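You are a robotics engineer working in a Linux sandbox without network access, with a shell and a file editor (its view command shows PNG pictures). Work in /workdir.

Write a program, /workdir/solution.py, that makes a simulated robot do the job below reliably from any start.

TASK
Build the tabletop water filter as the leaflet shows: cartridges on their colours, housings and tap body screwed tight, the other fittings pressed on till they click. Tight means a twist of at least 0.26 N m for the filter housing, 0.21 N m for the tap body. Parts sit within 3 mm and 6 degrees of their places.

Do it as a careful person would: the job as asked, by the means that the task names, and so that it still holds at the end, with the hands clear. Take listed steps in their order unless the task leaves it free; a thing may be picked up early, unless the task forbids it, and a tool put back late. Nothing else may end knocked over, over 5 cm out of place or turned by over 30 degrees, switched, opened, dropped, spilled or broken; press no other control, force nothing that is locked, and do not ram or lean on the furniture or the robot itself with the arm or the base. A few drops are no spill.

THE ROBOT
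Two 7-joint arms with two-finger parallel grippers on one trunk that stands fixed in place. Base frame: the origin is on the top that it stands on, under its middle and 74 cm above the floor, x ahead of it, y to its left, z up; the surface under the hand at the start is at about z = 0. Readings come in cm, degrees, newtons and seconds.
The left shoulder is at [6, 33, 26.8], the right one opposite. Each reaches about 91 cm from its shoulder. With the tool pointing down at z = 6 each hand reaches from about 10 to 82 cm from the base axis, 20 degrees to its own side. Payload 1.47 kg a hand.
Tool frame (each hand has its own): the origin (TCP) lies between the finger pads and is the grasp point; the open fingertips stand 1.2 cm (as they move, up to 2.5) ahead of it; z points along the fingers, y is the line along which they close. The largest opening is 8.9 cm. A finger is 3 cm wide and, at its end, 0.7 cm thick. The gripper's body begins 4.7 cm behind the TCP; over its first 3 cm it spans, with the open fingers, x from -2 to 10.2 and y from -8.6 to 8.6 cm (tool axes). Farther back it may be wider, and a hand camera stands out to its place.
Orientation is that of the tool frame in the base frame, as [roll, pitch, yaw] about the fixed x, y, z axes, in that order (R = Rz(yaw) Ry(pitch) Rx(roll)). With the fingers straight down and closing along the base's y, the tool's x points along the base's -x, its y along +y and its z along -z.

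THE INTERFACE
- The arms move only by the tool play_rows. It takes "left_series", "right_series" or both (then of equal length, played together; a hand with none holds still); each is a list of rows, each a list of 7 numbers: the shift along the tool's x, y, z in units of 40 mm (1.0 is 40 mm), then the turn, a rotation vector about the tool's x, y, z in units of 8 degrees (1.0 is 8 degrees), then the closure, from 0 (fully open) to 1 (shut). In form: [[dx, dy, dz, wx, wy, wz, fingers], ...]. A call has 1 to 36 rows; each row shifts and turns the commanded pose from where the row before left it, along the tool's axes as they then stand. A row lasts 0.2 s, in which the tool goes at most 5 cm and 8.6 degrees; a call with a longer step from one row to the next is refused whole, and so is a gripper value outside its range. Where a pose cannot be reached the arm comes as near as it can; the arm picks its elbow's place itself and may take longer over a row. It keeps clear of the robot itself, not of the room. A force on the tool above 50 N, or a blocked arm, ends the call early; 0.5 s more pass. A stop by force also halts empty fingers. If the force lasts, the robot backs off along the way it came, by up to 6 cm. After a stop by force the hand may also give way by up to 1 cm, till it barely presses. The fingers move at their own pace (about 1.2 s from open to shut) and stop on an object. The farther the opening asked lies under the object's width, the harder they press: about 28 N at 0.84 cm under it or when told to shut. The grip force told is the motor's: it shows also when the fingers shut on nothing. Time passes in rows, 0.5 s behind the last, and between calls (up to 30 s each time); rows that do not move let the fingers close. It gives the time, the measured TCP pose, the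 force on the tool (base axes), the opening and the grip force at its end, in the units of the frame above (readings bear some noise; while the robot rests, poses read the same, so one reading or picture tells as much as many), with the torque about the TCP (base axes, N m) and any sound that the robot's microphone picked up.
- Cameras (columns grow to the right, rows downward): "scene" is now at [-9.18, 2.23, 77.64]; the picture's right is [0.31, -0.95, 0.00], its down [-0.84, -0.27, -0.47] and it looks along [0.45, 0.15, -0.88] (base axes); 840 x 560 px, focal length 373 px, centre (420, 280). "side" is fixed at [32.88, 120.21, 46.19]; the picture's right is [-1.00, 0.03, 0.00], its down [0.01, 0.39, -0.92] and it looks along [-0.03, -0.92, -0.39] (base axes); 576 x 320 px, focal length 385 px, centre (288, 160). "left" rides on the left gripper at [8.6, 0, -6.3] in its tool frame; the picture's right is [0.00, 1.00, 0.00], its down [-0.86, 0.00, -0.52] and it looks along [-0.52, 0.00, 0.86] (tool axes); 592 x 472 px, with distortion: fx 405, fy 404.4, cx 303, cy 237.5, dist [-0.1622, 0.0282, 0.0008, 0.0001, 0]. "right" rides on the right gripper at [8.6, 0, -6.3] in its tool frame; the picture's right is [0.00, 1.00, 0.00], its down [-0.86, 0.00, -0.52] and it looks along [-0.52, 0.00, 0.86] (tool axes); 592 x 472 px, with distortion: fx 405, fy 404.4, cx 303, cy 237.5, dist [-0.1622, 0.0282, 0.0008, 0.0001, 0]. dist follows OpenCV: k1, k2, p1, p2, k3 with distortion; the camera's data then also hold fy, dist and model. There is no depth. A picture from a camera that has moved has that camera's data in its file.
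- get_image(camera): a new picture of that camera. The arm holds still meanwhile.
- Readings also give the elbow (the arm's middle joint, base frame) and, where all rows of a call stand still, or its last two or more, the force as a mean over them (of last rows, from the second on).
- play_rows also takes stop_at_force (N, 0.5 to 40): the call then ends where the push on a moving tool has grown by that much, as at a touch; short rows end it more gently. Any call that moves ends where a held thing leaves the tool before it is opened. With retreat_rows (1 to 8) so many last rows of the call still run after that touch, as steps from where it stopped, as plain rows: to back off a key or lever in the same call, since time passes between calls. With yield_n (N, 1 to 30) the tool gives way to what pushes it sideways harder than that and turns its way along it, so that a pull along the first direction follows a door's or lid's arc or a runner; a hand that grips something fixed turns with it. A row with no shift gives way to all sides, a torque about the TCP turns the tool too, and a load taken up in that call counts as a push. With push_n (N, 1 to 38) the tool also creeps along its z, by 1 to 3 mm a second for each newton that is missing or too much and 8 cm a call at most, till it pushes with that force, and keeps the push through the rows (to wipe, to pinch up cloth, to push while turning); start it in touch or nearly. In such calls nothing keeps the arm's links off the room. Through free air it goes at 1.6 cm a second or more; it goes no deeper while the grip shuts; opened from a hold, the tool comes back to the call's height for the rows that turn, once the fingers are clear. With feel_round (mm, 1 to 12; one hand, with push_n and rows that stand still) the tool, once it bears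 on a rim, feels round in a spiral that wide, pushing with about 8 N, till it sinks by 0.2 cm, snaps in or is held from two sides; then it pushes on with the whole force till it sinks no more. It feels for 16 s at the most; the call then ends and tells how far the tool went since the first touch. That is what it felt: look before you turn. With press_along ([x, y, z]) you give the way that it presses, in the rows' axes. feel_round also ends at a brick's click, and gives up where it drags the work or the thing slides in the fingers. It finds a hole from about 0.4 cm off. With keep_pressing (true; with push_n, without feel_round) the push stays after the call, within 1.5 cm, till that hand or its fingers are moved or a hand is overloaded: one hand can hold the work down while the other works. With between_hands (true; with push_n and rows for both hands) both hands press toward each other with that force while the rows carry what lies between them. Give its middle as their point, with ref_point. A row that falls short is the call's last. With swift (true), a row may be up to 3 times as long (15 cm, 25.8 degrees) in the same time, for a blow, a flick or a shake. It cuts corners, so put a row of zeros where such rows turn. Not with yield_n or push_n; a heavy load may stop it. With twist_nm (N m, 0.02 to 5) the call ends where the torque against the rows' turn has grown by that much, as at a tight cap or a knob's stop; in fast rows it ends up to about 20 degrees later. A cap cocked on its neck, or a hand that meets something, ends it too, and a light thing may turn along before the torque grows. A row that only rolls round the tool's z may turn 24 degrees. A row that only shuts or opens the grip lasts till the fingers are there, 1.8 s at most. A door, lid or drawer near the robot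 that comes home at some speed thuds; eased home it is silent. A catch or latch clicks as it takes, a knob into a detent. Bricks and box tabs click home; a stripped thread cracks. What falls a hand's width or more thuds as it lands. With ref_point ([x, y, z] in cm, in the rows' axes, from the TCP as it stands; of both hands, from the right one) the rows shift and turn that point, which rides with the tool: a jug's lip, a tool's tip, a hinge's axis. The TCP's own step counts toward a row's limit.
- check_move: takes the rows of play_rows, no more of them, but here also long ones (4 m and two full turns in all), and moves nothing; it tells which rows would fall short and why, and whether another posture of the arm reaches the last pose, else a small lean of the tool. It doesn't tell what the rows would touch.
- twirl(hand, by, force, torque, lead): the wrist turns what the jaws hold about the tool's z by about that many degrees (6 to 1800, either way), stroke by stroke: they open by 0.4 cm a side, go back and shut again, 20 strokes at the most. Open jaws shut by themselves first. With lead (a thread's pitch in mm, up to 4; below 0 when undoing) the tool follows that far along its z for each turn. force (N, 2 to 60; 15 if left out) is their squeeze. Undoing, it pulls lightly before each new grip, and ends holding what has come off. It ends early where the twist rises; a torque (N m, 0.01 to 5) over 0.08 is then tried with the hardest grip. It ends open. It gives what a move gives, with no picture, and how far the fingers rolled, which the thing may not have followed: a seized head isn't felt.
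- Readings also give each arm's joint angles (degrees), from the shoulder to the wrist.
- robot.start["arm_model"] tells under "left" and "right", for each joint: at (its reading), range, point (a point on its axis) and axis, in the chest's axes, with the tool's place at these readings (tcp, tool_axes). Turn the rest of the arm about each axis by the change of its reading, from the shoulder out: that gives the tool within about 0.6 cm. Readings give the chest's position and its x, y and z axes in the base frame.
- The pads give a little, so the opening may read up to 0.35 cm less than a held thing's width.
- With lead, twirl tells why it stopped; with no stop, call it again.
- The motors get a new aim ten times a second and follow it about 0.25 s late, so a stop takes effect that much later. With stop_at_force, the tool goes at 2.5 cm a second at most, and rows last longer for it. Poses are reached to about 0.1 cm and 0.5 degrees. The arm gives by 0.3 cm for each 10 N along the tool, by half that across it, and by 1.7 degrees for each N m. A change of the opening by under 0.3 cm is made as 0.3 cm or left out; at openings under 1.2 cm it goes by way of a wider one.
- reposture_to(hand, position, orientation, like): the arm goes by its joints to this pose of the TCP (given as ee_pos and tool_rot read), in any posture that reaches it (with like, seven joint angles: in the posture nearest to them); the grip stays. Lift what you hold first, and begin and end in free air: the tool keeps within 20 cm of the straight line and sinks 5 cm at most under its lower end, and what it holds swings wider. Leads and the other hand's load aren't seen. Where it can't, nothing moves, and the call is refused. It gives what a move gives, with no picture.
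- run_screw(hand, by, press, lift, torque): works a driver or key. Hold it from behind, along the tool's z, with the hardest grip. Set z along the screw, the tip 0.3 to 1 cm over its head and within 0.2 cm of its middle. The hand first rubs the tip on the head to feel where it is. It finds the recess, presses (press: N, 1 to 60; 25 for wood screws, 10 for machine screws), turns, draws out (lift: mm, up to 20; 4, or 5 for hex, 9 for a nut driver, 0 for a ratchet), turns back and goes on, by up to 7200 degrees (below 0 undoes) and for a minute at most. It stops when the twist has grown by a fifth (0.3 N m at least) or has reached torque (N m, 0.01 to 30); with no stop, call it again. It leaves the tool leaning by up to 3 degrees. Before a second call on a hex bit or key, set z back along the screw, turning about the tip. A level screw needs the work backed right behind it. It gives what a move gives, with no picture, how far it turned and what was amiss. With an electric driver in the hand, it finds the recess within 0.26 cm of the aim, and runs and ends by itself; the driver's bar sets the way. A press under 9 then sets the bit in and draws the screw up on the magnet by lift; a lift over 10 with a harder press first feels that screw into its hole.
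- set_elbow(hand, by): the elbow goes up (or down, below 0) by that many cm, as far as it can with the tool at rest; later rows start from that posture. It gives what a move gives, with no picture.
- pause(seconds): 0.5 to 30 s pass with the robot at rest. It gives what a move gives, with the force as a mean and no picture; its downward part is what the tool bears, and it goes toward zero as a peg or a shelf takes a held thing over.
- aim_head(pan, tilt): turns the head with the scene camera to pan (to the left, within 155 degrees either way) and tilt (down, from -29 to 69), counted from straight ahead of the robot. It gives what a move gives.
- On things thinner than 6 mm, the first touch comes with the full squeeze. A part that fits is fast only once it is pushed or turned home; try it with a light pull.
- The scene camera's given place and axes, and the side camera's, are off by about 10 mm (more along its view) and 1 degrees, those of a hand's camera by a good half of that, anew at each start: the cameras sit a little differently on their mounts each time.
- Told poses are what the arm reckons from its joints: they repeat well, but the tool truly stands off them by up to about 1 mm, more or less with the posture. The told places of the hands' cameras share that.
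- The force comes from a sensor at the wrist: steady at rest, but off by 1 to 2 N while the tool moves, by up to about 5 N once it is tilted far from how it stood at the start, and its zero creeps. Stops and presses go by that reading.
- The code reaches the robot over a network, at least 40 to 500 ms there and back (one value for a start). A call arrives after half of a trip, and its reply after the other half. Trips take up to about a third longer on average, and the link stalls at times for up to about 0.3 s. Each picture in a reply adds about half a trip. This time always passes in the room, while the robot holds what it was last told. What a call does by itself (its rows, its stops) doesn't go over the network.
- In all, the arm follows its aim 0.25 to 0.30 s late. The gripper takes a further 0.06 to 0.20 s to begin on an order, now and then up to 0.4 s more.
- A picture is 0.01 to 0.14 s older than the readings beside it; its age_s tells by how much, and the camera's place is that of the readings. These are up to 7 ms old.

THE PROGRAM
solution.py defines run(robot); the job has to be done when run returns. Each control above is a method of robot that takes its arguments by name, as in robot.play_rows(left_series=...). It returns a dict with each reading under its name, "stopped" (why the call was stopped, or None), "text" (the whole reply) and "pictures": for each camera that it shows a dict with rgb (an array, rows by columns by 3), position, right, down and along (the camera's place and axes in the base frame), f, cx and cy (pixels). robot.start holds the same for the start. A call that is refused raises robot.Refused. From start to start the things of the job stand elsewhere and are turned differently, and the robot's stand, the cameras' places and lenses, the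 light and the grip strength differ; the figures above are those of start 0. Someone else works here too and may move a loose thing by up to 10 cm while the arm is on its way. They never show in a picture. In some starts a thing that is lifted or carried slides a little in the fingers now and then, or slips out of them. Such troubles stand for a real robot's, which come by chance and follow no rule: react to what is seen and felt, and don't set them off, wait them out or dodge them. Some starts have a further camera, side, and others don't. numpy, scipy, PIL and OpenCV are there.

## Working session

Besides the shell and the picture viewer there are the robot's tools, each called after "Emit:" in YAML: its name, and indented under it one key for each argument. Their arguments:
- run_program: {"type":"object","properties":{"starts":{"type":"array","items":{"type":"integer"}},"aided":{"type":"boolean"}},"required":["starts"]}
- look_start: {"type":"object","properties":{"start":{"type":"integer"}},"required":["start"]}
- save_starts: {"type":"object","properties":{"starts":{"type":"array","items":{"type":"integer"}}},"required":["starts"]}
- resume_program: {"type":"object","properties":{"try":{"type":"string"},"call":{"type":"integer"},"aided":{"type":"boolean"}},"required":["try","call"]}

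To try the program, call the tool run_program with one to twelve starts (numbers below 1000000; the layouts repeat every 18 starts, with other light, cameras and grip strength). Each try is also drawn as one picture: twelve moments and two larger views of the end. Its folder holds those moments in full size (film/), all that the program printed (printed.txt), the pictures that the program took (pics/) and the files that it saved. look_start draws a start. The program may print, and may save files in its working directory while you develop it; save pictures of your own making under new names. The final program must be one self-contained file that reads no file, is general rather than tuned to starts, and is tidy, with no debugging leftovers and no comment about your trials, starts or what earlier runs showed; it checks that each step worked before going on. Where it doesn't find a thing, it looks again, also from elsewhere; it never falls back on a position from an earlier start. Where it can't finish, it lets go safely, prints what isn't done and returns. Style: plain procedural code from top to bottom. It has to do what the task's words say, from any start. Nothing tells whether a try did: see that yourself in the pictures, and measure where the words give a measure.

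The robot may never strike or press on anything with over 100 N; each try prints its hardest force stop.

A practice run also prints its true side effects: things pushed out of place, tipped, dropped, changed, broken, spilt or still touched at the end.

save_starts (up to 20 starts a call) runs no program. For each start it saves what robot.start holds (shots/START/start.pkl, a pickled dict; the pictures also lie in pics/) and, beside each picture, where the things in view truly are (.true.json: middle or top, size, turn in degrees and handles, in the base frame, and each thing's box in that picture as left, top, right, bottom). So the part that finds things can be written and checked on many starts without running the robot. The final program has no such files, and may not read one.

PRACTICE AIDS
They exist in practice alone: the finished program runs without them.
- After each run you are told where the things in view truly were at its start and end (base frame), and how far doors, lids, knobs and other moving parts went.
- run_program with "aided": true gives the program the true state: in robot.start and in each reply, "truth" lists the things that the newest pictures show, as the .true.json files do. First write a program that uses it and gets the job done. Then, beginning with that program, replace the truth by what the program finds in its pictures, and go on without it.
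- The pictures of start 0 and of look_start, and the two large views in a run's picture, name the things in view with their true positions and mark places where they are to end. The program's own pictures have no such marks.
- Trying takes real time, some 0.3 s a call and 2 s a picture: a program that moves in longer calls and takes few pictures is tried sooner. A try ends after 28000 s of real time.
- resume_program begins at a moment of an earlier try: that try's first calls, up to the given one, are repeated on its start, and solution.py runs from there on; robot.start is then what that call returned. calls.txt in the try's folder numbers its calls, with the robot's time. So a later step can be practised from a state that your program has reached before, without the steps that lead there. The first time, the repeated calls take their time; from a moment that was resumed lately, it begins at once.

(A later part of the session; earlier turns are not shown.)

```bash
cd /workdir; wc -l src/*.py; cat src/10_head.py src/20_arm.py src/30_move.py
```

```text
   106 src/10_head.py
   155 src/20_arm.py
   293 src/30_move.py
   148 src/40_shapes.py
   270 src/50_see.py
   187 src/60_find.py
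   126 src/65_room.py
   305 src/70_plan.py
   115 src/75_survey.py
   399 src/80_handle.py
   132 src/90_job.py
  2236 total
"""Builds the tabletop water filter as its leaflet shows.

Lengths are in cm and angles in degrees. Poses are 4 x 4 matrices in the robot's base frame.
"""
import time
from contextlib import suppress
from functools import lru_cache
from itertools import islice, pairwise, product

import cv2
import numpy as np
from scipy.spatial.transform import Rotation

HANDS = ("left", "right")
SIDE = {"left": 1, "right": -1}
OTHER = {"left": "right", "right": "left"}
FULL_OPEN = 8.89
UP = np.array([0.0, 0.0, 1.0])

S = {}  # all that the program knows at the moment


class Trouble(Exception):
    """A step did not work."""


class Moved(Exception):
    """A thing was seen to lie otherwise than was thought."""


class Lost(Exception):
    """A thing is neither in the fingers nor where it was."""


class Halt(Exception):
    """To go on might do harm."""


# ---------------------------------------------------------------- poses

def turn(axis, degrees):
    """The pose that turns about an axis through the origin."""
    x, y, z = np.asarray(axis, float) / np.linalg.norm(axis)
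    k = np.array([[0, -z, y], [z, 0, -x], [-y, x, 0]])
    pose = np.eye(4)
    pose[:3, :3] += np.sin(np.radians(degrees)) * k + (1 - np.cos(np.radians(degrees))) * k @ k
    return pose


def shift(x, y, z):
    pose = np.eye(4)
    pose[:3, 3] = x, y, z
    return pose


def placed(x, y, z, yaw=0.0):
    return shift(x, y, z) @ turn(UP, yaw)


def about(point, degrees):
    """The pose that turns about the upright through a point."""
    return placed(*point, degrees) @ shift(*-point)


def raised(pose, height, slant=UP):
    return shift(*(height * slant)) @ pose


def inverse(pose):
    back = np.eye(4)
    back[:3, :3] = pose[:3, :3].T
    back[:3, 3] = -pose[:3, :3].T @ pose[:3, 3]
    return back


def carry(pose, points):
    return points @ pose[:3, :3].T + pose[:3, 3]


def nudged(pose, change):
    """The pose shifted by change[:3] and turned by the rotation vector change[3:], in its own axes."""
    step = shift(*change[:3])
    step[:3, :3] = cv2.Rodrigues(np.radians(np.asarray(change[3:], float)))[0]
    return pose @ step


def turn_vector(matrix):
    return np.degrees(cv2.Rodrigues(np.ascontiguousarray(matrix[:3, :3]))[0].ravel())


def wrap(degrees):
    return (degrees + 180) % 360 - 180


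def bearing(vector):
    return np.degrees(np.arctan2(vector[1], vector[0]))


def heading(degrees):
    return np.array([np.cos(np.radians(degrees)), np.sin(np.radians(degrees)), 0.0])


def pointing_down(point, yaw, tilt=0.0):
    """A tool pose with the camera's side toward yaw; tilt lifts that side."""
    return placed(*point, yaw) @ turn((0, 1, 0), -tilt) @ np.diag([1.0, -1.0, -1.0, 1.0])


# ---------------------------------------------------------------- the robot's shape

def read_pose(hand):
    pose = shift(*S["reading"][hand + "_ee_pos"])
    pose[:3, :3] = Rotation.from_euler("xyz", S["reading"][hand + "_tool_rot"], degrees=True).as_matrix()
    return pose


def tool(hand):
    """The tool's pose: by the newest picture if nothing has moved since, or else as read."""
    return S["fine"][hand] if hand in S["fine"] else read_pose(hand)


def joints(hand):
    return np.array(S["reading"][hand + "_joint angles"], float)


def opening(hand):
    return S["reading"][hand + "_opening"]


def felt(hand):
    """The force and the torque on the tool, beyond what was read when it was last tared."""
    return np.r_[S["reading"][hand + "_contact_force"], S["reading"][hand + "_torque"]] - S[hand]["zero"]


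def tare(hand):
    S[hand]["zero"] = S[hand]["zero"] + felt(hand)


def fingertip(width):
    """How far the fingertips stand ahead of the TCP at this opening."""
    return np.sqrt(5.5 ** 2 - (width / 2 - 0.9) ** 2) - 3.0


def learn_arms(start):
    for hand in HANDS:
        model = start["arm_model"][hand]
        chest = np.array(start["chest position"], float)
        axes = np.array(model["axis"], float)
        axes /= np.linalg.norm(axes, axis=1)[:, None]
        rest = shift(*(model["tcp"] + chest))
        rest[:3, :3] = Rotation.from_matrix(np.array(model["tool_axes"]).T).as_matrix()
        cross = np.array([[[0, -z, y], [z, 0, -x], [-y, x, 0]] for x, y, z in axes])
        S[hand] = {"at": np.array(model["at"]), "range": np.array(model["range"]), "rest": rest,
                   "points": np.array(model["point"]) + chest, "axes": axes, "cross": cross,
                   "grip": FULL_OPEN, "load": None, "zero": np.zeros(6), "mount": MOUNT, "bias": np.eye(4),
                   "finger margin": 90, "white": np.ones(3, np.float32)}
    S["margin"] = MARGINS[0]
    choose_park(PARKS[0])


def forward(hand, angles):
    """The tool's pose and each joint's point and axis at these joint angles."""
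    arm = S[hand]
    change = np.radians(angles - arm["at"])[:, None, None]
    turns = np.eye(3) + np.sin(change) * arm["cross"] + (1 - np.cos(change)) * (arm["cross"] @ arm["cross"])
    steps = np.zeros((7, 4, 4))
    steps[:, :3, :3], steps[:, 3, 3] = turns, 1
    steps[:, :3, 3] = arm["points"] - np.einsum("nij,nj->ni", turns, arm["points"])
    for k in range(1, 7):
        steps[k] = steps[k - 1] @ steps[k]
    points = np.einsum("nij,nj->ni", steps[:, :3, :3], arm["points"]) + steps[:, :3, 3]
    return steps[6] @ arm["rest"], points, np.einsum("nij,nj->ni", steps[:, :3, :3], arm["axes"])


def solve(hand, angles, goal, rounds=6):
    """The joint angles nearest to the given ones that reach the goal, or None."""
    for _ in range(rounds):
        pose, points, axes = forward(hand, angles)
        miss = np.r_[(goal[:3, 3] - pose[:3, 3]) / 30, np.radians(turn_vector(goal @ inverse(pose)))]
        size = np.linalg.norm(miss)
        if size < 0.004:
            return angles
        arms = (pose[:3, 3] - points) / 30
        sweep = axes[:, [1, 2, 0]] * arms[:, [2, 0, 1]] - axes[:, [2, 0, 1]] * arms[:, [1, 2, 0]]
        jacobian = np.hstack([sweep, axes])
        step = jacobian @ np.linalg.solve(jacobian.T @ jacobian + 5e-4 * np.eye(6), miss)
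        angles = angles + np.degrees(step * min(1, 0.5 / np.abs(step).max()))
    return None


def joint_margin(hand, angles):
    low, high = S[hand]["range"].T
    return min((angles - low).min(), (high - angles).min())


def arm_balls(hand, angles):
    """Balls (x, y, z, radius) that hold the arm: 5 for the column, 4 for the shoulder, 7 to the elbow, 9 to the flange."""
    pose, points, axes = forward(hand, angles)
    shoulder, elbow, wrist = points[1], points[3], points[4]
    upper = (points[2] - shoulder) / np.linalg.norm(points[2] - shoulder)
    fore = axes[4] * np.sign(axes[4] @ (wrist - elbow))
    bulge = -SIDE[hand] * axes[1]
    balls = [(shoulder - UP * 20.8, 7.5), (shoulder - (1.5, 0, 20.3), 7.3), (shoulder - UP * 14.5, 6.7),
             (shoulder - UP * 9.5, 6.7), (shoulder - UP * 4.5, 6.9), (shoulder, 5.8),
             (shoulder + 7 * bulge, 6.0), (shoulder + 8 * bulge + 7 * upper, 5.5),
             (shoulder + 6 * bulge + 13 * upper, 5.5)]
    balls += [(shoulder + k * upper, 5.5) for k in (12, 18, 24)]
    balls += [(elbow + k * axes[3], 5.5) for k in (-5, 0, 5)] + [(wrist - 30 * fore, 5.5)]
    balls += [(wrist - k * fore, 5.0) for k in (24, 18, 12, 6, 0)]
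    balls += [((wrist + pose[:3, 3] - 24.7 * pose[:3, 2]) / 2, 5.0)]
    balls += [(pose[:3, 3] - k * pose[:3, 2], 4.4) for k in (25, 20, 15)]
    return pose, np.array([[*centre, radius] for centre, radius in balls])


MARGINS = ((1, 2.2), (1, 0.9), (0.2, 0.4), (-0.4, 0.6))  # room from the robot, and more from its arms; the roomiest first
MAST = np.array([[0, 0, 2, 6.8], [0, 0, 6, 6.5], [0, 0, 10, 6.0], [5, 0, 10.5, 3.5]]
                + [[-0.15 * k, 0, 11 + k, 3.5] for k in range(5, 66, 5)], float)


@lru_cache(maxsize=200)
def gripper_points(width):
    """Points on the gripper's skin in the tool frame: those of the fingers, and those of the rest."""
    tip, half = fingertip(width), width / 2
    fingers = [(x, side * (half + out), tip - back)
               for back, thick in ((0, 0.7), (0.8, 1.45), (1.7, 1.45), (2.6, 1.45), (3.5, 1.45), (4.4, 1.45))
               for x in (-1.5, -0.75, 0, 0.75, 1.5) for out in (0, thick) for side in (-1, 1)]
    swing = np.radians(54.15) - np.arcsin((half - 0.9) / 5.5)
    heel, knee = np.array([half + 1.45, tip - 4.4]), np.array([3.5 + 5.3 * np.cos(swing), 5.3 * np.sin(swing) - 8.95])
    rest = [(x, side * y, z) for part in np.linspace(1 / 6, 1, 6) for y, z in [heel + part * (knee - heel)]
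            for x in np.array([-1, 0, 1]) * (1.5 if part < 0.7 else 0.9) for side in (-1, 1)]
    rest += [(x, y, -5.0) for x in (-1.8, 0, 1.8) for y in np.linspace(-5.2, 5.2, 7)]
    for z, wide, long in ((-7.7, 2.4, 5.4), (-9.5, 3.3, 5.2), (-12, 3.9, 4.6)):
        rest += [(wide * np.cos(a), long * np.sin(a), z) for a in np.radians(np.arange(0, 360, 22.5))]
    rest += [(x, y, z) for x, z in ((6.9, -5.9), (9.0, -4.65), (10.3, -6.7), (8.2, -8.0), (-5.5, -10.5), (-5.5, -14.5))
             for y in (-1.4, 0, 1.4)]
    rest += [(x, 0, z) for x, z in ((6.5, -9.5), (5.0, -11.0))]
    return np.array(fingers, float), np.array(rest, float)


def hand_points(width, load=None):
    return np.vstack(gripper_points(width) + (() if load is None else (load,)))


def standing_balls(hand, angles):
    """Balls round an arm that stands still, with its gripper."""
    pose, balls = arm_balls(hand, angles)
    spots = np.array([(0, 0, -9, 5), (0, 5, -5, 4), (0, -5, -5, 4), (0, 4, 0, 2.5), (0, -4, 0, 2.5), (9, 0, -7, 3)], float)
    moving = np.vstack([balls[5:], np.c_[carry(pose, spots[:, :3]), spots[:, 3]]])
    return np.vstack([balls[:5], moving + (0, 0, 0, S["margin"][1])])


def self_gap(hand, angles, points, others):
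    """The least distance of the arm and the given tool points from the rest of the robot, and the arm's balls."""
    pose, balls = arm_balls(hand, angles)
    skin = carry(pose, points)
    fixed = np.vstack([others, balls[:5], balls[5:12] + (0, 0, 0, 0.7 * S["margin"][1])])
    gap = (np.linalg.norm(skin[:, None] - fixed[:, :3], axis=2) - fixed[:, 3]).min()
    for moving, still in ((balls[9:], others), (balls[19:], balls[:9])):
        apart = np.linalg.norm(moving[:, None, :3] - still[:, :3], axis=2) - moving[:, 3:] - still[:, 3]
        gap = min(gap, apart.min())
    return gap, balls


# ---------------------------------------------------------------- moving

CELL, MAP_CORNER, MAP_SHAPE = 0.25, np.array([-60.0, -120.0]), (640, 960)
TRAVEL_HEIGHT = 12.5  # what travels stays above every loose thing
ROLL_LIMIT = 165  # of the last joint
PARKS = (115, 160)  # bearings at which an idle arm's shoulder bulges away from the middle of the table


def cells(points):
    index = ((points[..., :2] - MAP_CORNER) / CELL).astype(int)
    return np.clip(index[..., 0], 0, MAP_SHAPE[0] - 1), np.clip(index[..., 1], 0, MAP_SHAPE[1] - 1)


def widened(heights, margin):
    size = 2 * int(round(margin / CELL)) + 1
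    return cv2.dilate(heights, cv2.getStructuringElement(cv2.MORPH_ELLIPSE, (size, size)))


def headroom(heights, points):
    """How far the points stay above the height map at the least (over the last axis of a stack)."""
    return (points[..., 2] - heights[cells(points)]).min(axis=-1)


def polar(hand, pose):
    """A pose as bearing and distance from the shoulder, height, lean (two numbers) and yaw, both from the bearing."""
    offset = pose[:3, 3] - S[hand]["points"][1]
    local = turn(UP, -bearing(offset)) @ pose
    lean = np.cross(-UP, local[:3, 2])
    angle = np.degrees(np.arctan2(np.linalg.norm(lean), -local[2, 2]))
    lean *= angle / max(np.linalg.norm(lean), 1e-9)
    yaw = bearing((nudged(np.eye(4), np.r_[0, 0, 0, -lean]) @ local)[:3, 0])
    return np.array([bearing(offset), np.hypot(*offset[:2]), pose[2, 3], lean[0], lean[1], yaw])


def from_polar(hand, values):
    around, distance, height, lean_x, lean_y, yaw = values
    x, y, _ = S[hand]["points"][1] + distance * heading(around)
    return nudged(placed(x, y, height, around), (0, 0, 0, lean_x, lean_y, 0)) @ pointing_down((0, 0, 0), yaw)


def rows_apart(start, goal, step=4.9):
    return max(np.linalg.norm((goal - start)[:3, 3]) / step, np.linalg.norm(turn_vector(inverse(start) @ goal)) / 8.4)


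def line(start, goal, step=4.9):
    """Poses on the straight way to the goal, a row apart."""
    way, rotation = goal[:3, 3] - start[:3, 3], turn_vector(inverse(start) @ goal)
    count = int(rows_apart(start, goal, step)) + 1
    return [shift(*(way * k / count)) @ nudged(start, np.r_[0, 0, 0, rotation * k / count])
            for k in range(1, count + 1)]


def through(start, corners):
    """Poses on the straight ways from corner to corner, a row apart."""
    poses = [start]
    for corner in corners:
        if np.abs(corner - poses[-1]).max() > 1e-3:
            poses += line(poses[-1], corner)
    return poses[1:]


def roll_sense(hand):
    """1 where the last joint turns the tool about its z, -1 where against it."""
    return np.sign(S[hand]["axes"][6] @ S[hand]["rest"][:3, 2])


def lean(pose):
    return np.degrees(np.arccos(np.clip(-pose[2, 2], -1, 1)))


def posture(hand, pose):
    """The joint angles that put the tool at the pose with the elbow up, or None."""
    angles, place = np.array([0, 0, 0, 100.0, 0, 80, 0]), polar(hand, pose)
    if place[1] > 84:
        return None
    home = polar(hand, forward(hand, angles)[0])
    angles[0] = np.sign(S[hand]["axes"][0][2]) * wrap(place[0] - home[0])
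    angles[6] = roll_sense(hand) * home[5]
    for part in (0.5, 1):
        angles = solve(hand, angles, from_polar(hand, [place[0], *(home + part * (place - home))[1:5], 0]), 12)
        if angles is None:
            return None
    angles[6] = wrap(angles[6] + turn_vector(inverse(forward(hand, angles)[0]) @ pose)[2] * roll_sense(hand))
    return angles if abs(angles[6]) < ROLL_LIMIT else None


def is_clear(hand, angles, points, others, room):
    """Whether the arm keeps off its joints' ends, the rest of the robot and the room."""
    if angles is None or joint_margin(hand, angles) < 6:
        return False
    apart, balls = self_gap(hand, angles, points[::3], others)
    return apart > S["margin"][0] and headroom(room["widest"], balls[12:, :3] - balls[12:, 3:] * UP) > 0.5


def follow(hand, angles, poses, points, others, room):
    """The joint angles after rows through the poses, or None where the arm cannot go or would touch something."""
    for pose in poses:
        angles = None if angles is None else solve(hand, angles, pose)
        if not is_clear(hand, angles, points, others, room):
            return None
    return angles


def rest_of_robot(hand):
    return np.vstack([MAST, standing_balls(OTHER[hand], joints(OTHER[hand]))])


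def lacking_height(pose, points, room, floor):
    """How far the tool has to be raised to be above the floor and well above all that is under it."""
    skin = carry(pose, points)
    return max(2.2 - headroom(room["wide"], skin), floor - skin[:, 2].min())


def exits(pose, points, room, extra):
    """The ways from a pose to the height of travel, as corners: straight up, or first back along a leaning tool."""
    ways = [[pose]]
    for lift in sorted({max(1.5 - headroom(room["roomy"], carry(pose, points)), 0), 0}, reverse=True):
        back = line(raised(pose, lift), raised(pose, lift) @ shift(0, 0, -11), 1)
        if lean(pose) > 10 and all(headroom(room["roomy"], carry(spot, points)) > 0.5 for spot in back):
            ways.append([pose, raised(pose, lift), back[-1]])
    return [way + [raised(way[-1], max(lacking_height(way[-1], points, room, TRAVEL_HEIGHT) + extra, 0))] for way in ways]


def sweep(stops, step):
    """Joint angles on the even way from stop to stop, at most step apart."""
    return [angles for first, last in pairwise(stops)
            for angles in np.linspace(first, last, int(np.abs((last - first) * (1, 1, 1, 1, 1, 1, 0.4)).max() / step) + 2)[1:]]


def route(hand, start, angles, goal, points, room, others):
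    """A free way to the goal: poses up, stops in joint angles, poses down, and the angles at its end; or None."""
    if np.linalg.norm((goal - start)[:2, 3]) < 6 and np.linalg.norm(turn_vector(inverse(start) @ goal)) < 35:
        level = line(raised(start, max(goal[2, 3] - start[2, 3], 0)), raised(goal, max(start[2, 3] - goal[2, 3], 0)), 1)
        lift = max(0.8 - min(headroom(room["near"], carry(pose, points)) for pose in level), 0)
        poses = through(start, [raised(start, level[0][2, 3] + lift - start[2, 3]), raised(level[-1], lift), goal])
        end = follow(hand, angles, poses, points, others, room)
        if end is not None:
            return poses, [], [], end
    for extra in (0.5, 5, 12):
        for out, into in product(exits(start, points, room, extra), exits(goal, points, room, extra)):
            up, down = through(start, out), through(into[-1], into[::-1])
            first, last = follow(hand, angles, up, points, others, room), posture(hand, into[-1])
            end = follow(hand, last, down, points, others, room)
            if first is None or end is None:
                continue
            for stops in ([first, last], [first, np.r_[first[0], last[1:]], last], [first, np.r_[last[0], first[1:]], last]):
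                if all(lacking_height(forward(hand, angles)[0], points, room, TRAVEL_HEIGHT) < 0.7
                       and is_clear(hand, angles, points, others, room) for angles in sweep(stops, 6)):
                    return up, stops, down, end
    return None


def command(name, **arguments):
    """Calls one of the robot's controls and keeps its readings."""
    try:
        S["reading"], S["fine"] = getattr(S["robot"], name)(**arguments), {}
    except S["robot"].Refused as refusal:
        raise Trouble("a move was refused: %s" % refusal) from None
    S["heard"] += str(S["reading"].get("heard") or "")
    if "left the tool" in (S["reading"].get("stopped") or ""):
        raise Lost("it has slipped out of the fingers")
    return S["reading"]


def rows_through(start, poses, width):
    rows = []
    for pose in poses:
        step = inverse(start) @ pose
        closure = np.clip(1 - width / FULL_OPEN, 0, 1)
        rows.append([float(value) for value in (*step[:3, 3] / 4, *turn_vector(step) / 8, closure)])
        start = pose
    return rows


def play(hand, poses, **options):
    """Takes the tool through the poses; returns why it stopped early, or None."""
    for first in range(0, len(poses), 34):
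        part = poses[first:first + 34]
        part = line(tool(hand), part[0], 4.98) + part[1:]
        reply = command("play_rows", **{hand + "_series": rows_through(tool(hand), part, S[hand]["grip"])}, **options)
        if reply["stopped"]:
            return reply["stopped"]
    return None


def check_free(hand, stopped):
    """Checks that a move through free air has met nothing; the robot also stops by itself short of its own body."""
    if stopped and "near" not in stopped:
        S["bumps"] += 1
        raise (Halt if S["bumps"] > 2 else Trouble)("the %s arm has met something" % hand)


def go(hand, poses):
    """Takes the tool through the poses in free air; returns whether it got to the last."""
    if poses:
        check_free(hand, play(hand, poses + poses[-1:]))
    return not poses or np.linalg.norm(tool(hand)[:3, 3] - poses[-1][:3, 3]) < 0.6


def swing(hand, angles, halvings=3):
    """Takes the arm by its joints to the angles, in shorter swings if a long one is refused; returns whether it could."""
    pose = forward(hand, angles)[0]
    rotation = Rotation.from_matrix(pose[:3, :3]).as_euler("xyz", degrees=True)
    try:
        reply = command("reposture_to", hand=hand, position=pose[:3, 3].tolist(), orientation=rotation.tolist(),
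                        like=angles.tolist())
    except Trouble:
        return halvings > 0 and all(swing(hand, stop, halvings - 1) for stop in ((joints(hand) + angles) / 2, angles))
    check_free(hand, reply["stopped"])
    return not reply["stopped"]


def tool_points(hand):
    return hand_points(max(S[hand]["grip"], opening(hand)), S[hand]["load"])


def free_way(hand, goal, margins=MARGINS):
    """A route from where the arm is, with the first of the margins that allows one."""
    for S["margin"] in margins:
        way = route(hand, tool(hand), joints(hand), goal, tool_points(hand), S["room"], rest_of_robot(hand))
        if way:
            return way
    return None


def park_pose(hand):
    return from_polar(hand, [SIDE[hand] * S["park"], 42, 44, 0, 0, 0])


def choose_park(around):
    S["park"] = around
    for hand in HANDS:
        S[hand]["parked"] = posture(hand, park_pose(hand))


def back_off(hand):
    """Moves the tool a little, the way that takes the arm farthest from the rest of the robot."""
    start, points, others, options = tool(hand), tool_points(hand), rest_of_robot(hand), []
    for *step, roll in product((-2.5, 0, 2.5), (-2.5, 0, 2.5), (0, 2.5), (-25, 0, 25)):
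        poses = line(start, shift(*step) @ start @ turn(UP, roll), 1)
        angles = solve(hand, joints(hand), poses[-1], 12)
        if (angles is not None and joint_margin(hand, angles) > 6
                and all(headroom(S["room"]["near"], carry(pose, points)) > 0.3 for pose in poses)):
            options.append((self_gap(hand, angles, points, others)[0], poses))
    if options:
        play(hand, max(options, key=lambda option: option[0])[1], stop_at_force=8)


def drive(hand, up, stops, down, end):
    """Follows a route, in rows if the posture stays good that way, or else by joints; returns whether it got through."""
    corners = [tool(hand)] + up
    for pose, beyond in pairwise(forward(hand, angles)[0] for angles in sweep(stops, 1)):
        corners += [pose] if rows_apart(corners[-1], beyond) > 1 else []
    poses = through(tool(hand), corners + [forward(hand, last)[0] for last in stops[-1:]] + down)
    by_rows = follow(hand, joints(hand), poses, tool_points(hand), rest_of_robot(hand), S["room"])
    if not stops or by_rows is not None and np.abs(by_rows - end).max() < 20:
        return go(hand, poses)
    return go(hand, up) and all(swing(hand, angles) for angles in sweep(stops, 80)) and go(hand, down)


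def travel(hand, goal, detour=True):
    """Takes the tool to the goal through free air; out of a tight spot it backs off first, or goes by way of its park."""
    for attempt in range(4):
        way = free_way(hand, goal)
        if way and drive(hand, *way):
            return
        note("no way" if not way else "fell short", hand, attempt, said())
        if detour and attempt == 1:
            park(hand)
        elif detour and attempt > 1 and not way:
            break
        else:
            back_off(hand)
    raise Trouble("there is no free way for the %s hand" % hand)


def is_parked(hand):
    return np.linalg.norm(tool(hand)[:3, 3] - park_pose(hand)[:3, 3]) < 2


def park(hand):
    """Takes the arm out of the way."""
    if not is_parked(hand):
        travel(hand, park_pose(hand), False)


def make_room(hand):
    """Parks the other arm; a hand that is close to that arm's shoulder is taken away first."""
    if not is_parked(OTHER[hand]) and np.linalg.norm((tool(hand)[:3, 3] - S[OTHER[hand]]["points"][1])[:2]) < 35:
        with suppress(Trouble):
            park(hand)
    park(OTHER[hand])
```

```bash
cd /workdir; cat src/80_handle.py
```

```text
# ---------------------------------------------------------------- taking a thing

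GIVE = np.array([[0.025, 0, 0.016], [0, 0.011, 0], [0.016, 0, 0.05]])  # of the tool in cm per N: outward, across, up


def set_grip(hand, width):
    S[hand]["grip"] = width
    command("play_rows", **{hand + "_series": rows_through(np.eye(4), [np.eye(4)], width)})


def rise(hand, height):
    play(hand, line(tool(hand), raised(tool(hand), height)))


def lower(hand, aim, newtons, slow=1.0, slant=UP):
    """Goes over the aim and down to it, slowly on the last stretch, till a touch; returns how far it stays above it."""
    height = max(tool(hand)[2, 3] - aim[2, 3], 0)
    over, near = raised(aim, height, slant), raised(aim, min(slow, height), slant)
    play(hand, line(tool(hand), over) + line(over, near, 0.5) + line(near, aim, 0.2), stop_at_force=newtons)
    return tool(hand)[2, 3] - aim[2, 3]


def give(hand, force):
    """The shift that takes this force off a tool that bears on something."""
    outward = turn(UP, bearing(tool(hand)[:3, 3] - S[hand]["points"][1]))[:3, :3]
    return outward @ GIVE @ outward.T @ force


def holds_it(way):
    return max(way["width"] - (0.75 if way["width"] < 1 else 0.45), 0.1) < opening(way["hand"]) < way["width"] + 0.35


def take(thing, way):
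    """Looks at a thing from just above it, and grips it."""
    hand, kind, grasp, others = way["hand"], thing["kind"], way["grasp"], others_than(thing)
    make_room(hand)
    S["busy"], S[hand]["grip"] = hand, way["width"] + 2 * way["gap"]
    hover, views = hover_pose(kind, thing["pose"], way), []
    travel(hand, hover)
    if kind == "spout" and upright(thing["pose"]):  # from the grip its arch is seen edge-on
        views = look_aside(hand, hover[:3, 3])
        travel(hand, hover)
    if abs(opening(hand) - S[hand]["grip"]) > 0.35:
        set_grip(hand, S[hand]["grip"])
    views.append(look(hand))
    level, tipped = (best_variant(kind, thing["pose"], views, others, (20, 10, 5, 3), 0.3, slack) for slack in (0.3, 4))
    quality, pose = tipped if tipped[0] > 1.15 * level[0] else level
    pose = settle(kind, at_rest(kind, pose), views, others, (3, 2), 0.03, 0.3)[0]
    note("see", kind, quality, inverse(thing["pose"]) @ pose, len(views), view=views[0], pose=pose)
    if quality < FAIR - 0.05 * S["searches"]:
        raise Lost("the %s is not where it was" % kind)
    change, thing["pose"] = inverse(thing["pose"]) @ pose, pose
    S["room"] = map_room(others)
    blocked = all(crowding(raised(pose @ grasp, ease), way["width"], way["gap"] - ease, S["room"], own_map(kind, pose)) is None
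                  for ease in (0, 0.15))
    if blocked or np.linalg.norm(change[:3, 3]) > 2 or np.linalg.norm(turn_vector(change)) > 15:
        raise Moved("the %s lies differently" % kind)
    beyond = 0.25 if kind == "ring" else 0
    tare(hand)
    short = lower(hand, raised(pose @ grasp, -beyond), 6, 0.6, way["slant"]) - beyond
    note("down", kind, short, inverse(pose @ grasp) @ tool(hand), S["reading"]["stopped"])
    if short > (0.15 if kind in DROPPED else 0.4):
        raise Trouble("the fingers met something beside the %s" % kind)
    if felt(hand)[2] > 2:
        play(hand, [shift(*give(hand, felt(hand)[:3] - UP)) @ tool(hand)])
        note("eased", felt(hand), inverse(pose @ grasp) @ tool(hand))
    held = inverse(grasp) @ inverse(pose) @ raised(pose, -short, way["slant"])
    set_grip(hand, 0)
    note("grip", kind, opening(hand), S["reading"][hand + "_gripper_force"])
    if not holds_it(way):
        raise Trouble("the fingers did not get the %s" % kind)
    hold(hand, kind, held)


def hold(hand, kind, held):
    """Keeps the pose of a thing in the tool's frame."""
    S[hand]["held"], S[hand]["load"] = held, carry(held, SHAPES[kind]["points"][::3])


def find_in_hand(view, kind, way):
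    """Finds how the thing sits in the fingers; returns whether it has slid."""
    hand, form, sights = way["hand"], SHAPES[kind], [(view, open_part(view))]
    pads, pose = tool(hand) @ shift(0, 0, fingertip(way["width"]) - 1), tool(hand) @ S[hand]["held"]
    firm, loose = [0.12, 0.05, 0.05, 0.4, 0.6, 2], [0.3, 0.05, 0.3, 0.7, 4, 3]
    if kind == "ring":
        firm, loose = [0.25, 0.25, 0.08, 3, 3, 3], [0.3, 0.25, 0.3, 4, 4, 3]
    best, quality, _ = refine(sights, form, pose, pads, firm, (12, 7, 4, 2, 2))
    downs = [-UP, pads[:3, 2]][:1 + (lean(pads) > 20)]
    slid = [refine(sights, form, shift(*down * far) @ pads @ turn((0, 1, 0), angle) @ inverse(pads) @ pose, pads, loose, (12, 5))
            for down in downs for far in (0, 0.5, 1, 1.5) for angle in (0, -8, 8, -16, 16)]
    other, other_quality, _ = refine(sights, form, max(slid, key=lambda fit: fit[1])[0], pads, loose, (4, 2, 2))
    note("held", kind, quality, inverse(pads) @ best @ inverse(pose) @ pads, "|", other_quality, inverse(pads) @ other @ inverse(pose) @ pads, view=view, pose=other if other_quality > 1.15 * quality + 0.02 else best)
    if other_quality > 1.15 * quality + 0.02:
        best = other
    hold(hand, kind, inverse(tool(hand)) @ best)
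    change = inverse(pose) @ best
    return np.linalg.norm(change[:3, 3]) > 0.5 or np.linalg.norm(turn_vector(change)) > 5


def find_base(view, way):
    """Fits the base anew, and moves the way's goal and all that is mounted with it; returns whether it has shifted."""
    base, form, axes = S["base"]["pose"], SHAPES["base"], shift(*way["goal"][:3, 3])
    sights = [(view, open_part(view, hiders(view, "base", base, S["things"])))]
    pose, quality, _ = refine(sights, form, base, axes, [0.3, 0.3, 0.1, 0.05, 0.05, 1], (10, 5, 3, 2))
    shown = pick(sights[0][1], project(view, before(view, base), outline(view, form, before(view, base))[0])).sum()
    for doubt, offsets in ((0.4, [(0, 0)]), (0.25, product((-8, -4, 0, 4, 8), repeat=2))):
        if quality < doubt and shown > 40:
            wide = max((refine(sights, form, shift(x, y, 0) @ base, axes, [2, 2, 0.1, 0.05, 0.05, 6], (50, 30, 16, 8, 4, 2))
                        for x, y in offsets), key=lambda fit: fit[1])
            pose, quality = wide[:2] if wide[1] > max(1.3 * quality, 0.38) else (pose, quality)
    change, goal = pose @ inverse(base), way["goal"]
    note("base", "base", quality, shown, inverse(goal) @ change @ goal, view=view if quality < 0.45 else None, pose=pose)
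    way["goal"], S["base"]["pose"] = change @ goal, pose
    for thing in S["things"]:
        if thing.get("mounted"):
            thing["pose"] = change @ thing["pose"]
    return np.linalg.norm((way["goal"] - goal)[:3, 3]) > 0.6


# ---------------------------------------------------------------- putting it down

PRESSED = ("mineral cartridge", "flow knob", "gauge", "orange elbow", "red elbow", "spout")
FLIMSY = ("ring", "tap washer", "drip well", "drip grid")  # a push would tip these in the fingers
TRIALS = ((0, 0), (-0.17, 0), (0.17, 0), (-0.08, 0.15), (0.08, -0.15), (0.08, 0.15), (-0.08, -0.15), (-0.34, 0), (0.34, 0))


def aim_of(kind, way):
    """The tool's pose for letting the thing go."""
    way["grasp"] = inverse(S[way["hand"]]["held"])
    return release_pose(kind, way["goal"], way) @ way["grasp"]


def bring(thing, way, height):
    """Carries the thing to that height over its goal, and there sees where exactly both are."""
    hand, kind = way["hand"], thing["kind"]
    for _ in range(3):
        travel(hand, raised(aim_of(kind, way), height))
        if not sight(thing, way):
            return
        if crowding(raised(aim_of(kind, way), 0.5), way["width"], 0.2, S["room"], EMPTY["near"]) is None:
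            raise Trouble("the %s has slid in the fingers" % kind)


def sight(thing, way):
    """Takes a picture of the held thing over its goal; returns whether either has shifted."""
    hand = way["hand"]
    if opening(hand) < way["width"] / 8:
        raise Lost("the %s has slipped out" % thing["kind"])
    view = look(hand)
    slid = find_in_hand(view, thing["kind"], way)
    thing["pose"] = tool(hand) @ S[hand]["held"]
    if way["final"] and find_base(view, way):
        S["room"] = map_room(others_than(thing))
        return True
    return slid


def let_go(thing, way):
    hand = way["hand"]
    thing["pose"] = at_rest(thing["kind"], tool(hand) @ S[hand]["held"])
    S[hand]["load"] = None
    if not S[hand]["grip"]:
        set_grip(hand, max(opening(hand), way["width"]) + 0.6)
    rise(hand, 7)


def comes_free(thing, way):
    """Lifts the held thing with a light pull; returns whether it came. One that sits fast is left where it is."""
    hand = way["hand"]
    if not play(hand, line(tool(hand), raised(tool(hand), 1.2), 0.15), stop_at_force=10):
        return True
    let_go(thing, way)
    if thing["kind"] not in PRESSED:
        raise Halt("the %s is stuck" % thing["kind"])
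    thing["mounted"] = True
    return False


def set_down(thing, way, leeway=0.5):
    """Leaves the thing at a free spot. If it touches early, the spot is not free or it has slid down in the fingers."""
    hand, kind = way["hand"], thing["kind"]
    bring(thing, way, 2.5)
    short = lower(hand, raised(aim_of(kind, way), -0.7), 4, 1.3) - 0.7
    note("set", kind, short)
    if short > leeway:
        raise Trouble("the spot for the %s is not free" % kind)
    hold(hand, kind, inverse(tool(hand)) @ raised(tool(hand), -short) @ S[hand]["held"])
    let_go(thing, way)


def clicked():
    return "snap" in S["heard"] or "click" in S["heard"]


def push(hand, forces, floor=-np.inf):
    """Pushes straight down with one force after the other, till a click or the floor is reached; then lets up."""
    start, sent = tool(hand), np.zeros(3)
    for newtons in forces:
        lacking = felt(hand)[:3] - newtons * UP
        if clicked() or tool(hand)[2, 3] < floor:
            break
        if lacking[2] < -1.5:
            step = give(hand, lacking)
            play(hand, [shift(*step) @ tool(hand)] * 2)
            sent += step
            note("push", newtons, felt(hand)[:3], (tool(hand) - start)[:3, 3], S["heard"])
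    play(hand, [shift(*((tool(hand) - start)[:3, 3] - sent)) @ tool(hand)])


def gives_way(hand):
    """Pushes harder and harder; returns whether the held fitting clicks, or at least sinks."""
    height = tool(hand)[2, 3]
    push(hand, (11, 17, 17, 22, 22, 26, 26, 30), height - 2)
    return clicked() or tool(hand)[2, 3] < height - 0.3


def insert(thing, way):
    """Brings the thing onto its seat, and pushes a fitting on; where it catches, tries round about."""
    hand, kind = way["hand"], thing["kind"]
    entry, beyond = ENTRY[kind], 0 if kind in DROPPED else 0.7 if kind in PRESSED else 0.3
    limit = entry + 0.35 if kind in SCREWED else np.clip(entry - 0.5, 0.3, 0.75)
    bring(thing, way, hover_height(kind, way))
    tare(hand)
    if kind == "housing" and (lower(hand, raised(aim_of(kind, way), entry + 2), 5, 0) > 0.5 or sight(thing, way)):
        raise Trouble("the housing does not go over its cartridge")
    aim = aim_of(kind, way)
    for offset in TRIALS:
        offset = turn(UP, bearing(aim[:3, 0]))[:3, :3] @ (*offset, -beyond)
        short = lower(hand, shift(*offset) @ aim, 3.5, entry + beyond + 0.3) - beyond
        note("touch", kind, short, turn(UP, -bearing(aim[:3, 0]))[:2, :2] @ (tool(hand)[:2, 3] - aim[:2, 3]), felt(hand), S["heard"])
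        if short > entry + 0.6:
            break
        for forces in ((6,), (11,) * 4) if kind not in FLIMSY else ((2.5,),):
            if short > limit and not clicked():
                push(hand, forces, aim[2, 3] + limit - 0.1)
                short = lower(hand, raised(tool(hand), aim[2, 3] - beyond - tool(hand)[2, 3]), 3.5, 3) - beyond
                note("felt", kind, short, turn(UP, -bearing(aim[:3, 0]))[:2, :2] @ (tool(hand)[:2, 3] - aim[:2, 3]), S["heard"])
        if kind not in PRESSED and short < limit:
            return
        if kind in PRESSED and (clicked() or short < 0.95 and gives_way(hand) or short < 0.3 and kind != "spout"):
            return
        rise(hand, entry + 0.4 - short)
    raise Trouble("the %s does not go onto its seat" % kind)


def free_turn(hand, pose, width, sense):
    """How far the upright tool can turn from the pose, to the left (1) or to the right (-1), up to 280 degrees."""
    angles, others = joints(hand), rest_of_robot(hand)
    angles[6] += roll_sense(hand) * turn_vector(inverse(tool(hand)) @ pose)[2]
    for angle in range(10, 281, 10):
        angles[6] -= roll_sense(hand) * sense * 10
        if (abs(angles[6]) > ROLL_LIMIT - 8 or not is_clear(hand, angles, hand_points(width), others, S["room"])
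                or crowding(pose @ turn(UP, -sense * angle), width, 0.45, S["room"], EMPTY["near"]) is None):
            return angle - 10
    return 280


def roll_rows(degrees, pace, width):
    """Rows that roll the tool about its own axis."""
    count = int(abs(degrees) / pace) + 1
    return rows_through(np.eye(4), [turn(UP, degrees * (k + 1) / count) for k in range(count)], width)


def tighten(hand, twist):
    """Turns on in small steps; returns whether the thing then bears the twist with some to spare."""
    start = tool(hand)
    while felt(hand)[5] < 1.4 * twist and turn_vector(inverse(start) @ tool(hand))[2] < 15:
        step = np.clip(5 * (1.7 * twist - felt(hand)[5]), 0.8, 2)
        check_free(hand, play(hand, [tool(hand) @ turn(UP, step)] * 2))
        note("twist", felt(hand)[5], bearing(tool(hand)[:3, 0]), S["heard"])
    return felt(hand)[5] > 1.1 * twist


def stroke(hand, kind, width, height, axis, pace):
    """Turns the held thing as far as there is room, pressing lightly; returns the angle, and whether the twist rose."""
    start, guard = tool(hand), {"push_n": 5, "twist_nm": 1.3 * SCREWED[kind]}
    span = max(free_turn(hand, pointing_down((*start[:2, 3], height), bearing(start[:3, 0])), width, -1), 20)
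    if axis is None:
        stopped = command("play_rows", **{hand + "_series": roll_rows(span, pace, 0)}, **guard)["stopped"]
    else:
        stopped = play(hand, [about(axis, -angle) @ start for angle in np.linspace(0, span, int(span / 8.4) + 2)[1:]], **guard)
    return (bearing(start[:3, 0]) - bearing(tool(hand)[:3, 0]) + 20) % 360 - 20, stopped or felt(hand)[5] > SCREWED[kind]


def grip_anew(hand, width, height, axis):
    """Opens, rolls back and grips again: upright on the axis if that is given, or else giving way to a side force."""
    aside = give(hand, felt(hand)[:3] * (0.5, 0.5, 0))
    set_grip(hand, width + 0.9)
    pose = shift(*aside[:2], height - tool(hand)[2, 3]) @ tool(hand)
    pose = pose if axis is None else pointing_down((*axis[:2], height), bearing(pose[:3, 0]))
    rows = rows_through(tool(hand), line(tool(hand), pose), width + 0.9)
    rows += roll_rows(-free_turn(hand, pose, width, 1), 23.9, width + 0.9) + roll_rows(0, 1, width + 0.9)
    S[hand]["grip"] = 0
    command("play_rows", **{hand + "_series": rows + roll_rows(0, 1, 0)})


def screw(thing, way):
    """Screws the thing on, stroke by stroke, watching that it sinks; once it is tight, opens and rolls back."""
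    hand, kind, width = way["hand"], thing["kind"], way["width"]
    axis, height = (tool(hand) @ S[hand]["held"])[:3, 3], way["goal"][2, 3] + way["tips"] + fingertip(width) + 0.1
    turned, sunk, first_roll = 0, 0, joints(hand)[6]
    while turned < min(400 + 4000 * sunk, 2200):
        start = tool(hand)
        angle, stiff = stroke(hand, kind, width, height, axis, 23.9 if turned < 470 else 8.4)
        turned, sunk = turned + max(angle, 20), sunk + start[2, 3] - tool(hand)[2, 3]
        note("stroke", kind, angle, turned, sunk, (tool(hand) - start)[:3, 3], felt(hand), bool(stiff))
        if stiff and tighten(hand, SCREWED[kind]):
            if sunk < 0.3:
                raise Trouble("the %s has jammed on its thread" % kind)
            set_grip(hand, width + 0.9)
            rows = roll_rows((first_roll - joints(hand)[6]) * roll_sense(hand), 23.9, width + 0.9)
            return check_free(hand, command("play_rows", **{hand + "_series": rows})["stopped"])
        grip_anew(hand, width, height, axis)
        axis = None
    raise Trouble("the %s does not come tight" % kind)


def touch(thing, way, point):
    """Sets the shut fingertips of the better placed hand on a point of a thing in its place; returns that hand."""
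    kind, S["deadline"] = thing["kind"], np.inf
    best = next(ways_to_take(kind, shift(*point), touches(kind), S["room"], [], EMPTY["near"]), None)
    if best is None:
        raise Trouble("no fingertip gets at the %s" % kind)
    hand = way["hand"] = S["busy"] = best["hand"]
    aim, S[hand]["grip"] = shift(*point) @ best["grasp"], 0
    make_room(hand)
    travel(hand, raised(aim, 2.5, best["slant"]))
    set_grip(hand, 0)
    tare(hand)
    short = lower(hand, raised(aim, -0.4), 4, 1.8, best["slant"]) - 0.4
    note("bear", kind, hand, short, lean(aim))
    return hand


def press_home(thing, way):
    """Presses on the top of a fitting with the fingertips, harder than a grip can."""
    top = way["goal"][:3, 3] + SHAPES[thing["kind"]]["points"][:, 2].max() * UP
    hand = touch(thing, way, top)
    push(hand, (12, 22, 30, 36), top[2] - 1.5)
    rise(hand, 7)


def wipe_down(thing, way):
    """Wipes outward the side on which a ring has caught on its socket, so that it drops."""
    high_side = heading(bearing(-thing["pose"][:3, 2]))
    hand = touch(thing, way, way["goal"][:3, 3] + 2.5 * high_side + 1.5 * UP)
    play(hand, [raised(tool(hand), -0.4)] * 2)
    note("wipe", felt(hand))
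    play(hand, [shift(*(0.45 * high_side)) @ tool(hand)] * 3)
    rise(hand, 7)


def seen_on_seat(views, kind, goal, others):
    """The pose in which pictures show a thing that was left on its seat: home, too high, or caught on one side."""
    form, height = SHAPES.get("seated " + kind, SHAPES[kind]), ENTRY[kind] or 1.25
    socket = [(SHAPES["socket"], goal)] if kind == "ring" else []
    sights = [(view, open_part(view, hiders(view, kind, goal, others) + socket)) for view in views]
    guesses = [goal, raised(goal, 0.6)] + [
        goal @ shift(*(0.15 * heading(side) + height / 2 * UP)) @ turn(heading(side - 90), 10.5 * height)
        for side in range(0, 360, 45) if kind in FLIMSY]
    fits = [refine(sights, form, guess, guess, [0.15, 0.15, 0.3, 2, 2, 8], (10, 6, 4, 2, 2)) for guess in guesses]
    return max(fits, key=lambda fit: fit[1] * (1.1 if fit is fits[0] else 1))[:2]


def in_place(thing, way):
    """Whether pictures show the thing in its place; keeps where it is seen."""
    kind, views = thing["kind"], [look(way["hand"])]
    thing["pose"] = way["goal"]
    find_base(views[0], way)
    if kind in FLIMSY:  # from one side alone, a tilt may pass for a shift
        S["room"] = map_room(S["things"])
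        views += look_aside(way["hand"], way["goal"][:3, 3])
    thing["pose"], quality = seen_on_seat(views, kind, way["goal"], others_than(thing))
    off = inverse(way["goal"]) @ thing["pose"]
    note("after", kind, quality, off, "true", true_rel(_TN.get(kind, kind), way["goal"]), view=views[-1], pose=thing["pose"])
    return (quality > 0.2 and np.linalg.norm(off[:2, 3]) < 0.35 and off[2, 3] < max(0.35, 0.7 * ENTRY[kind])
            and np.linalg.norm(turn_vector(off)[:2]) < 4.5)


def fit(thing, way):
    """Puts the held thing in its place, and makes sure that it is there."""
    hand, kind, S["heard"] = way["hand"], thing["kind"], ""
    insert(thing, way)
    if kind in PRESSED and not clicked():
        gives_way(hand)
    if kind in SCREWED:
        screw(thing, way)
    let_go(thing, way)
    if kind in PRESSED and kind != "spout" and not clicked():
        press_home(thing, way)
    seated = in_place(thing, way)
    for _ in range(4):
        if kind == "ring" and not seated:
            wipe_down(thing, way)
            seated = in_place(thing, way)
    if not (clicked() if kind in PRESSED else seated or kind in SCREWED):
        raise Trouble("the %s does not sit right" % kind)
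    thing.update(pose=way["goal"], mounted=True)
```

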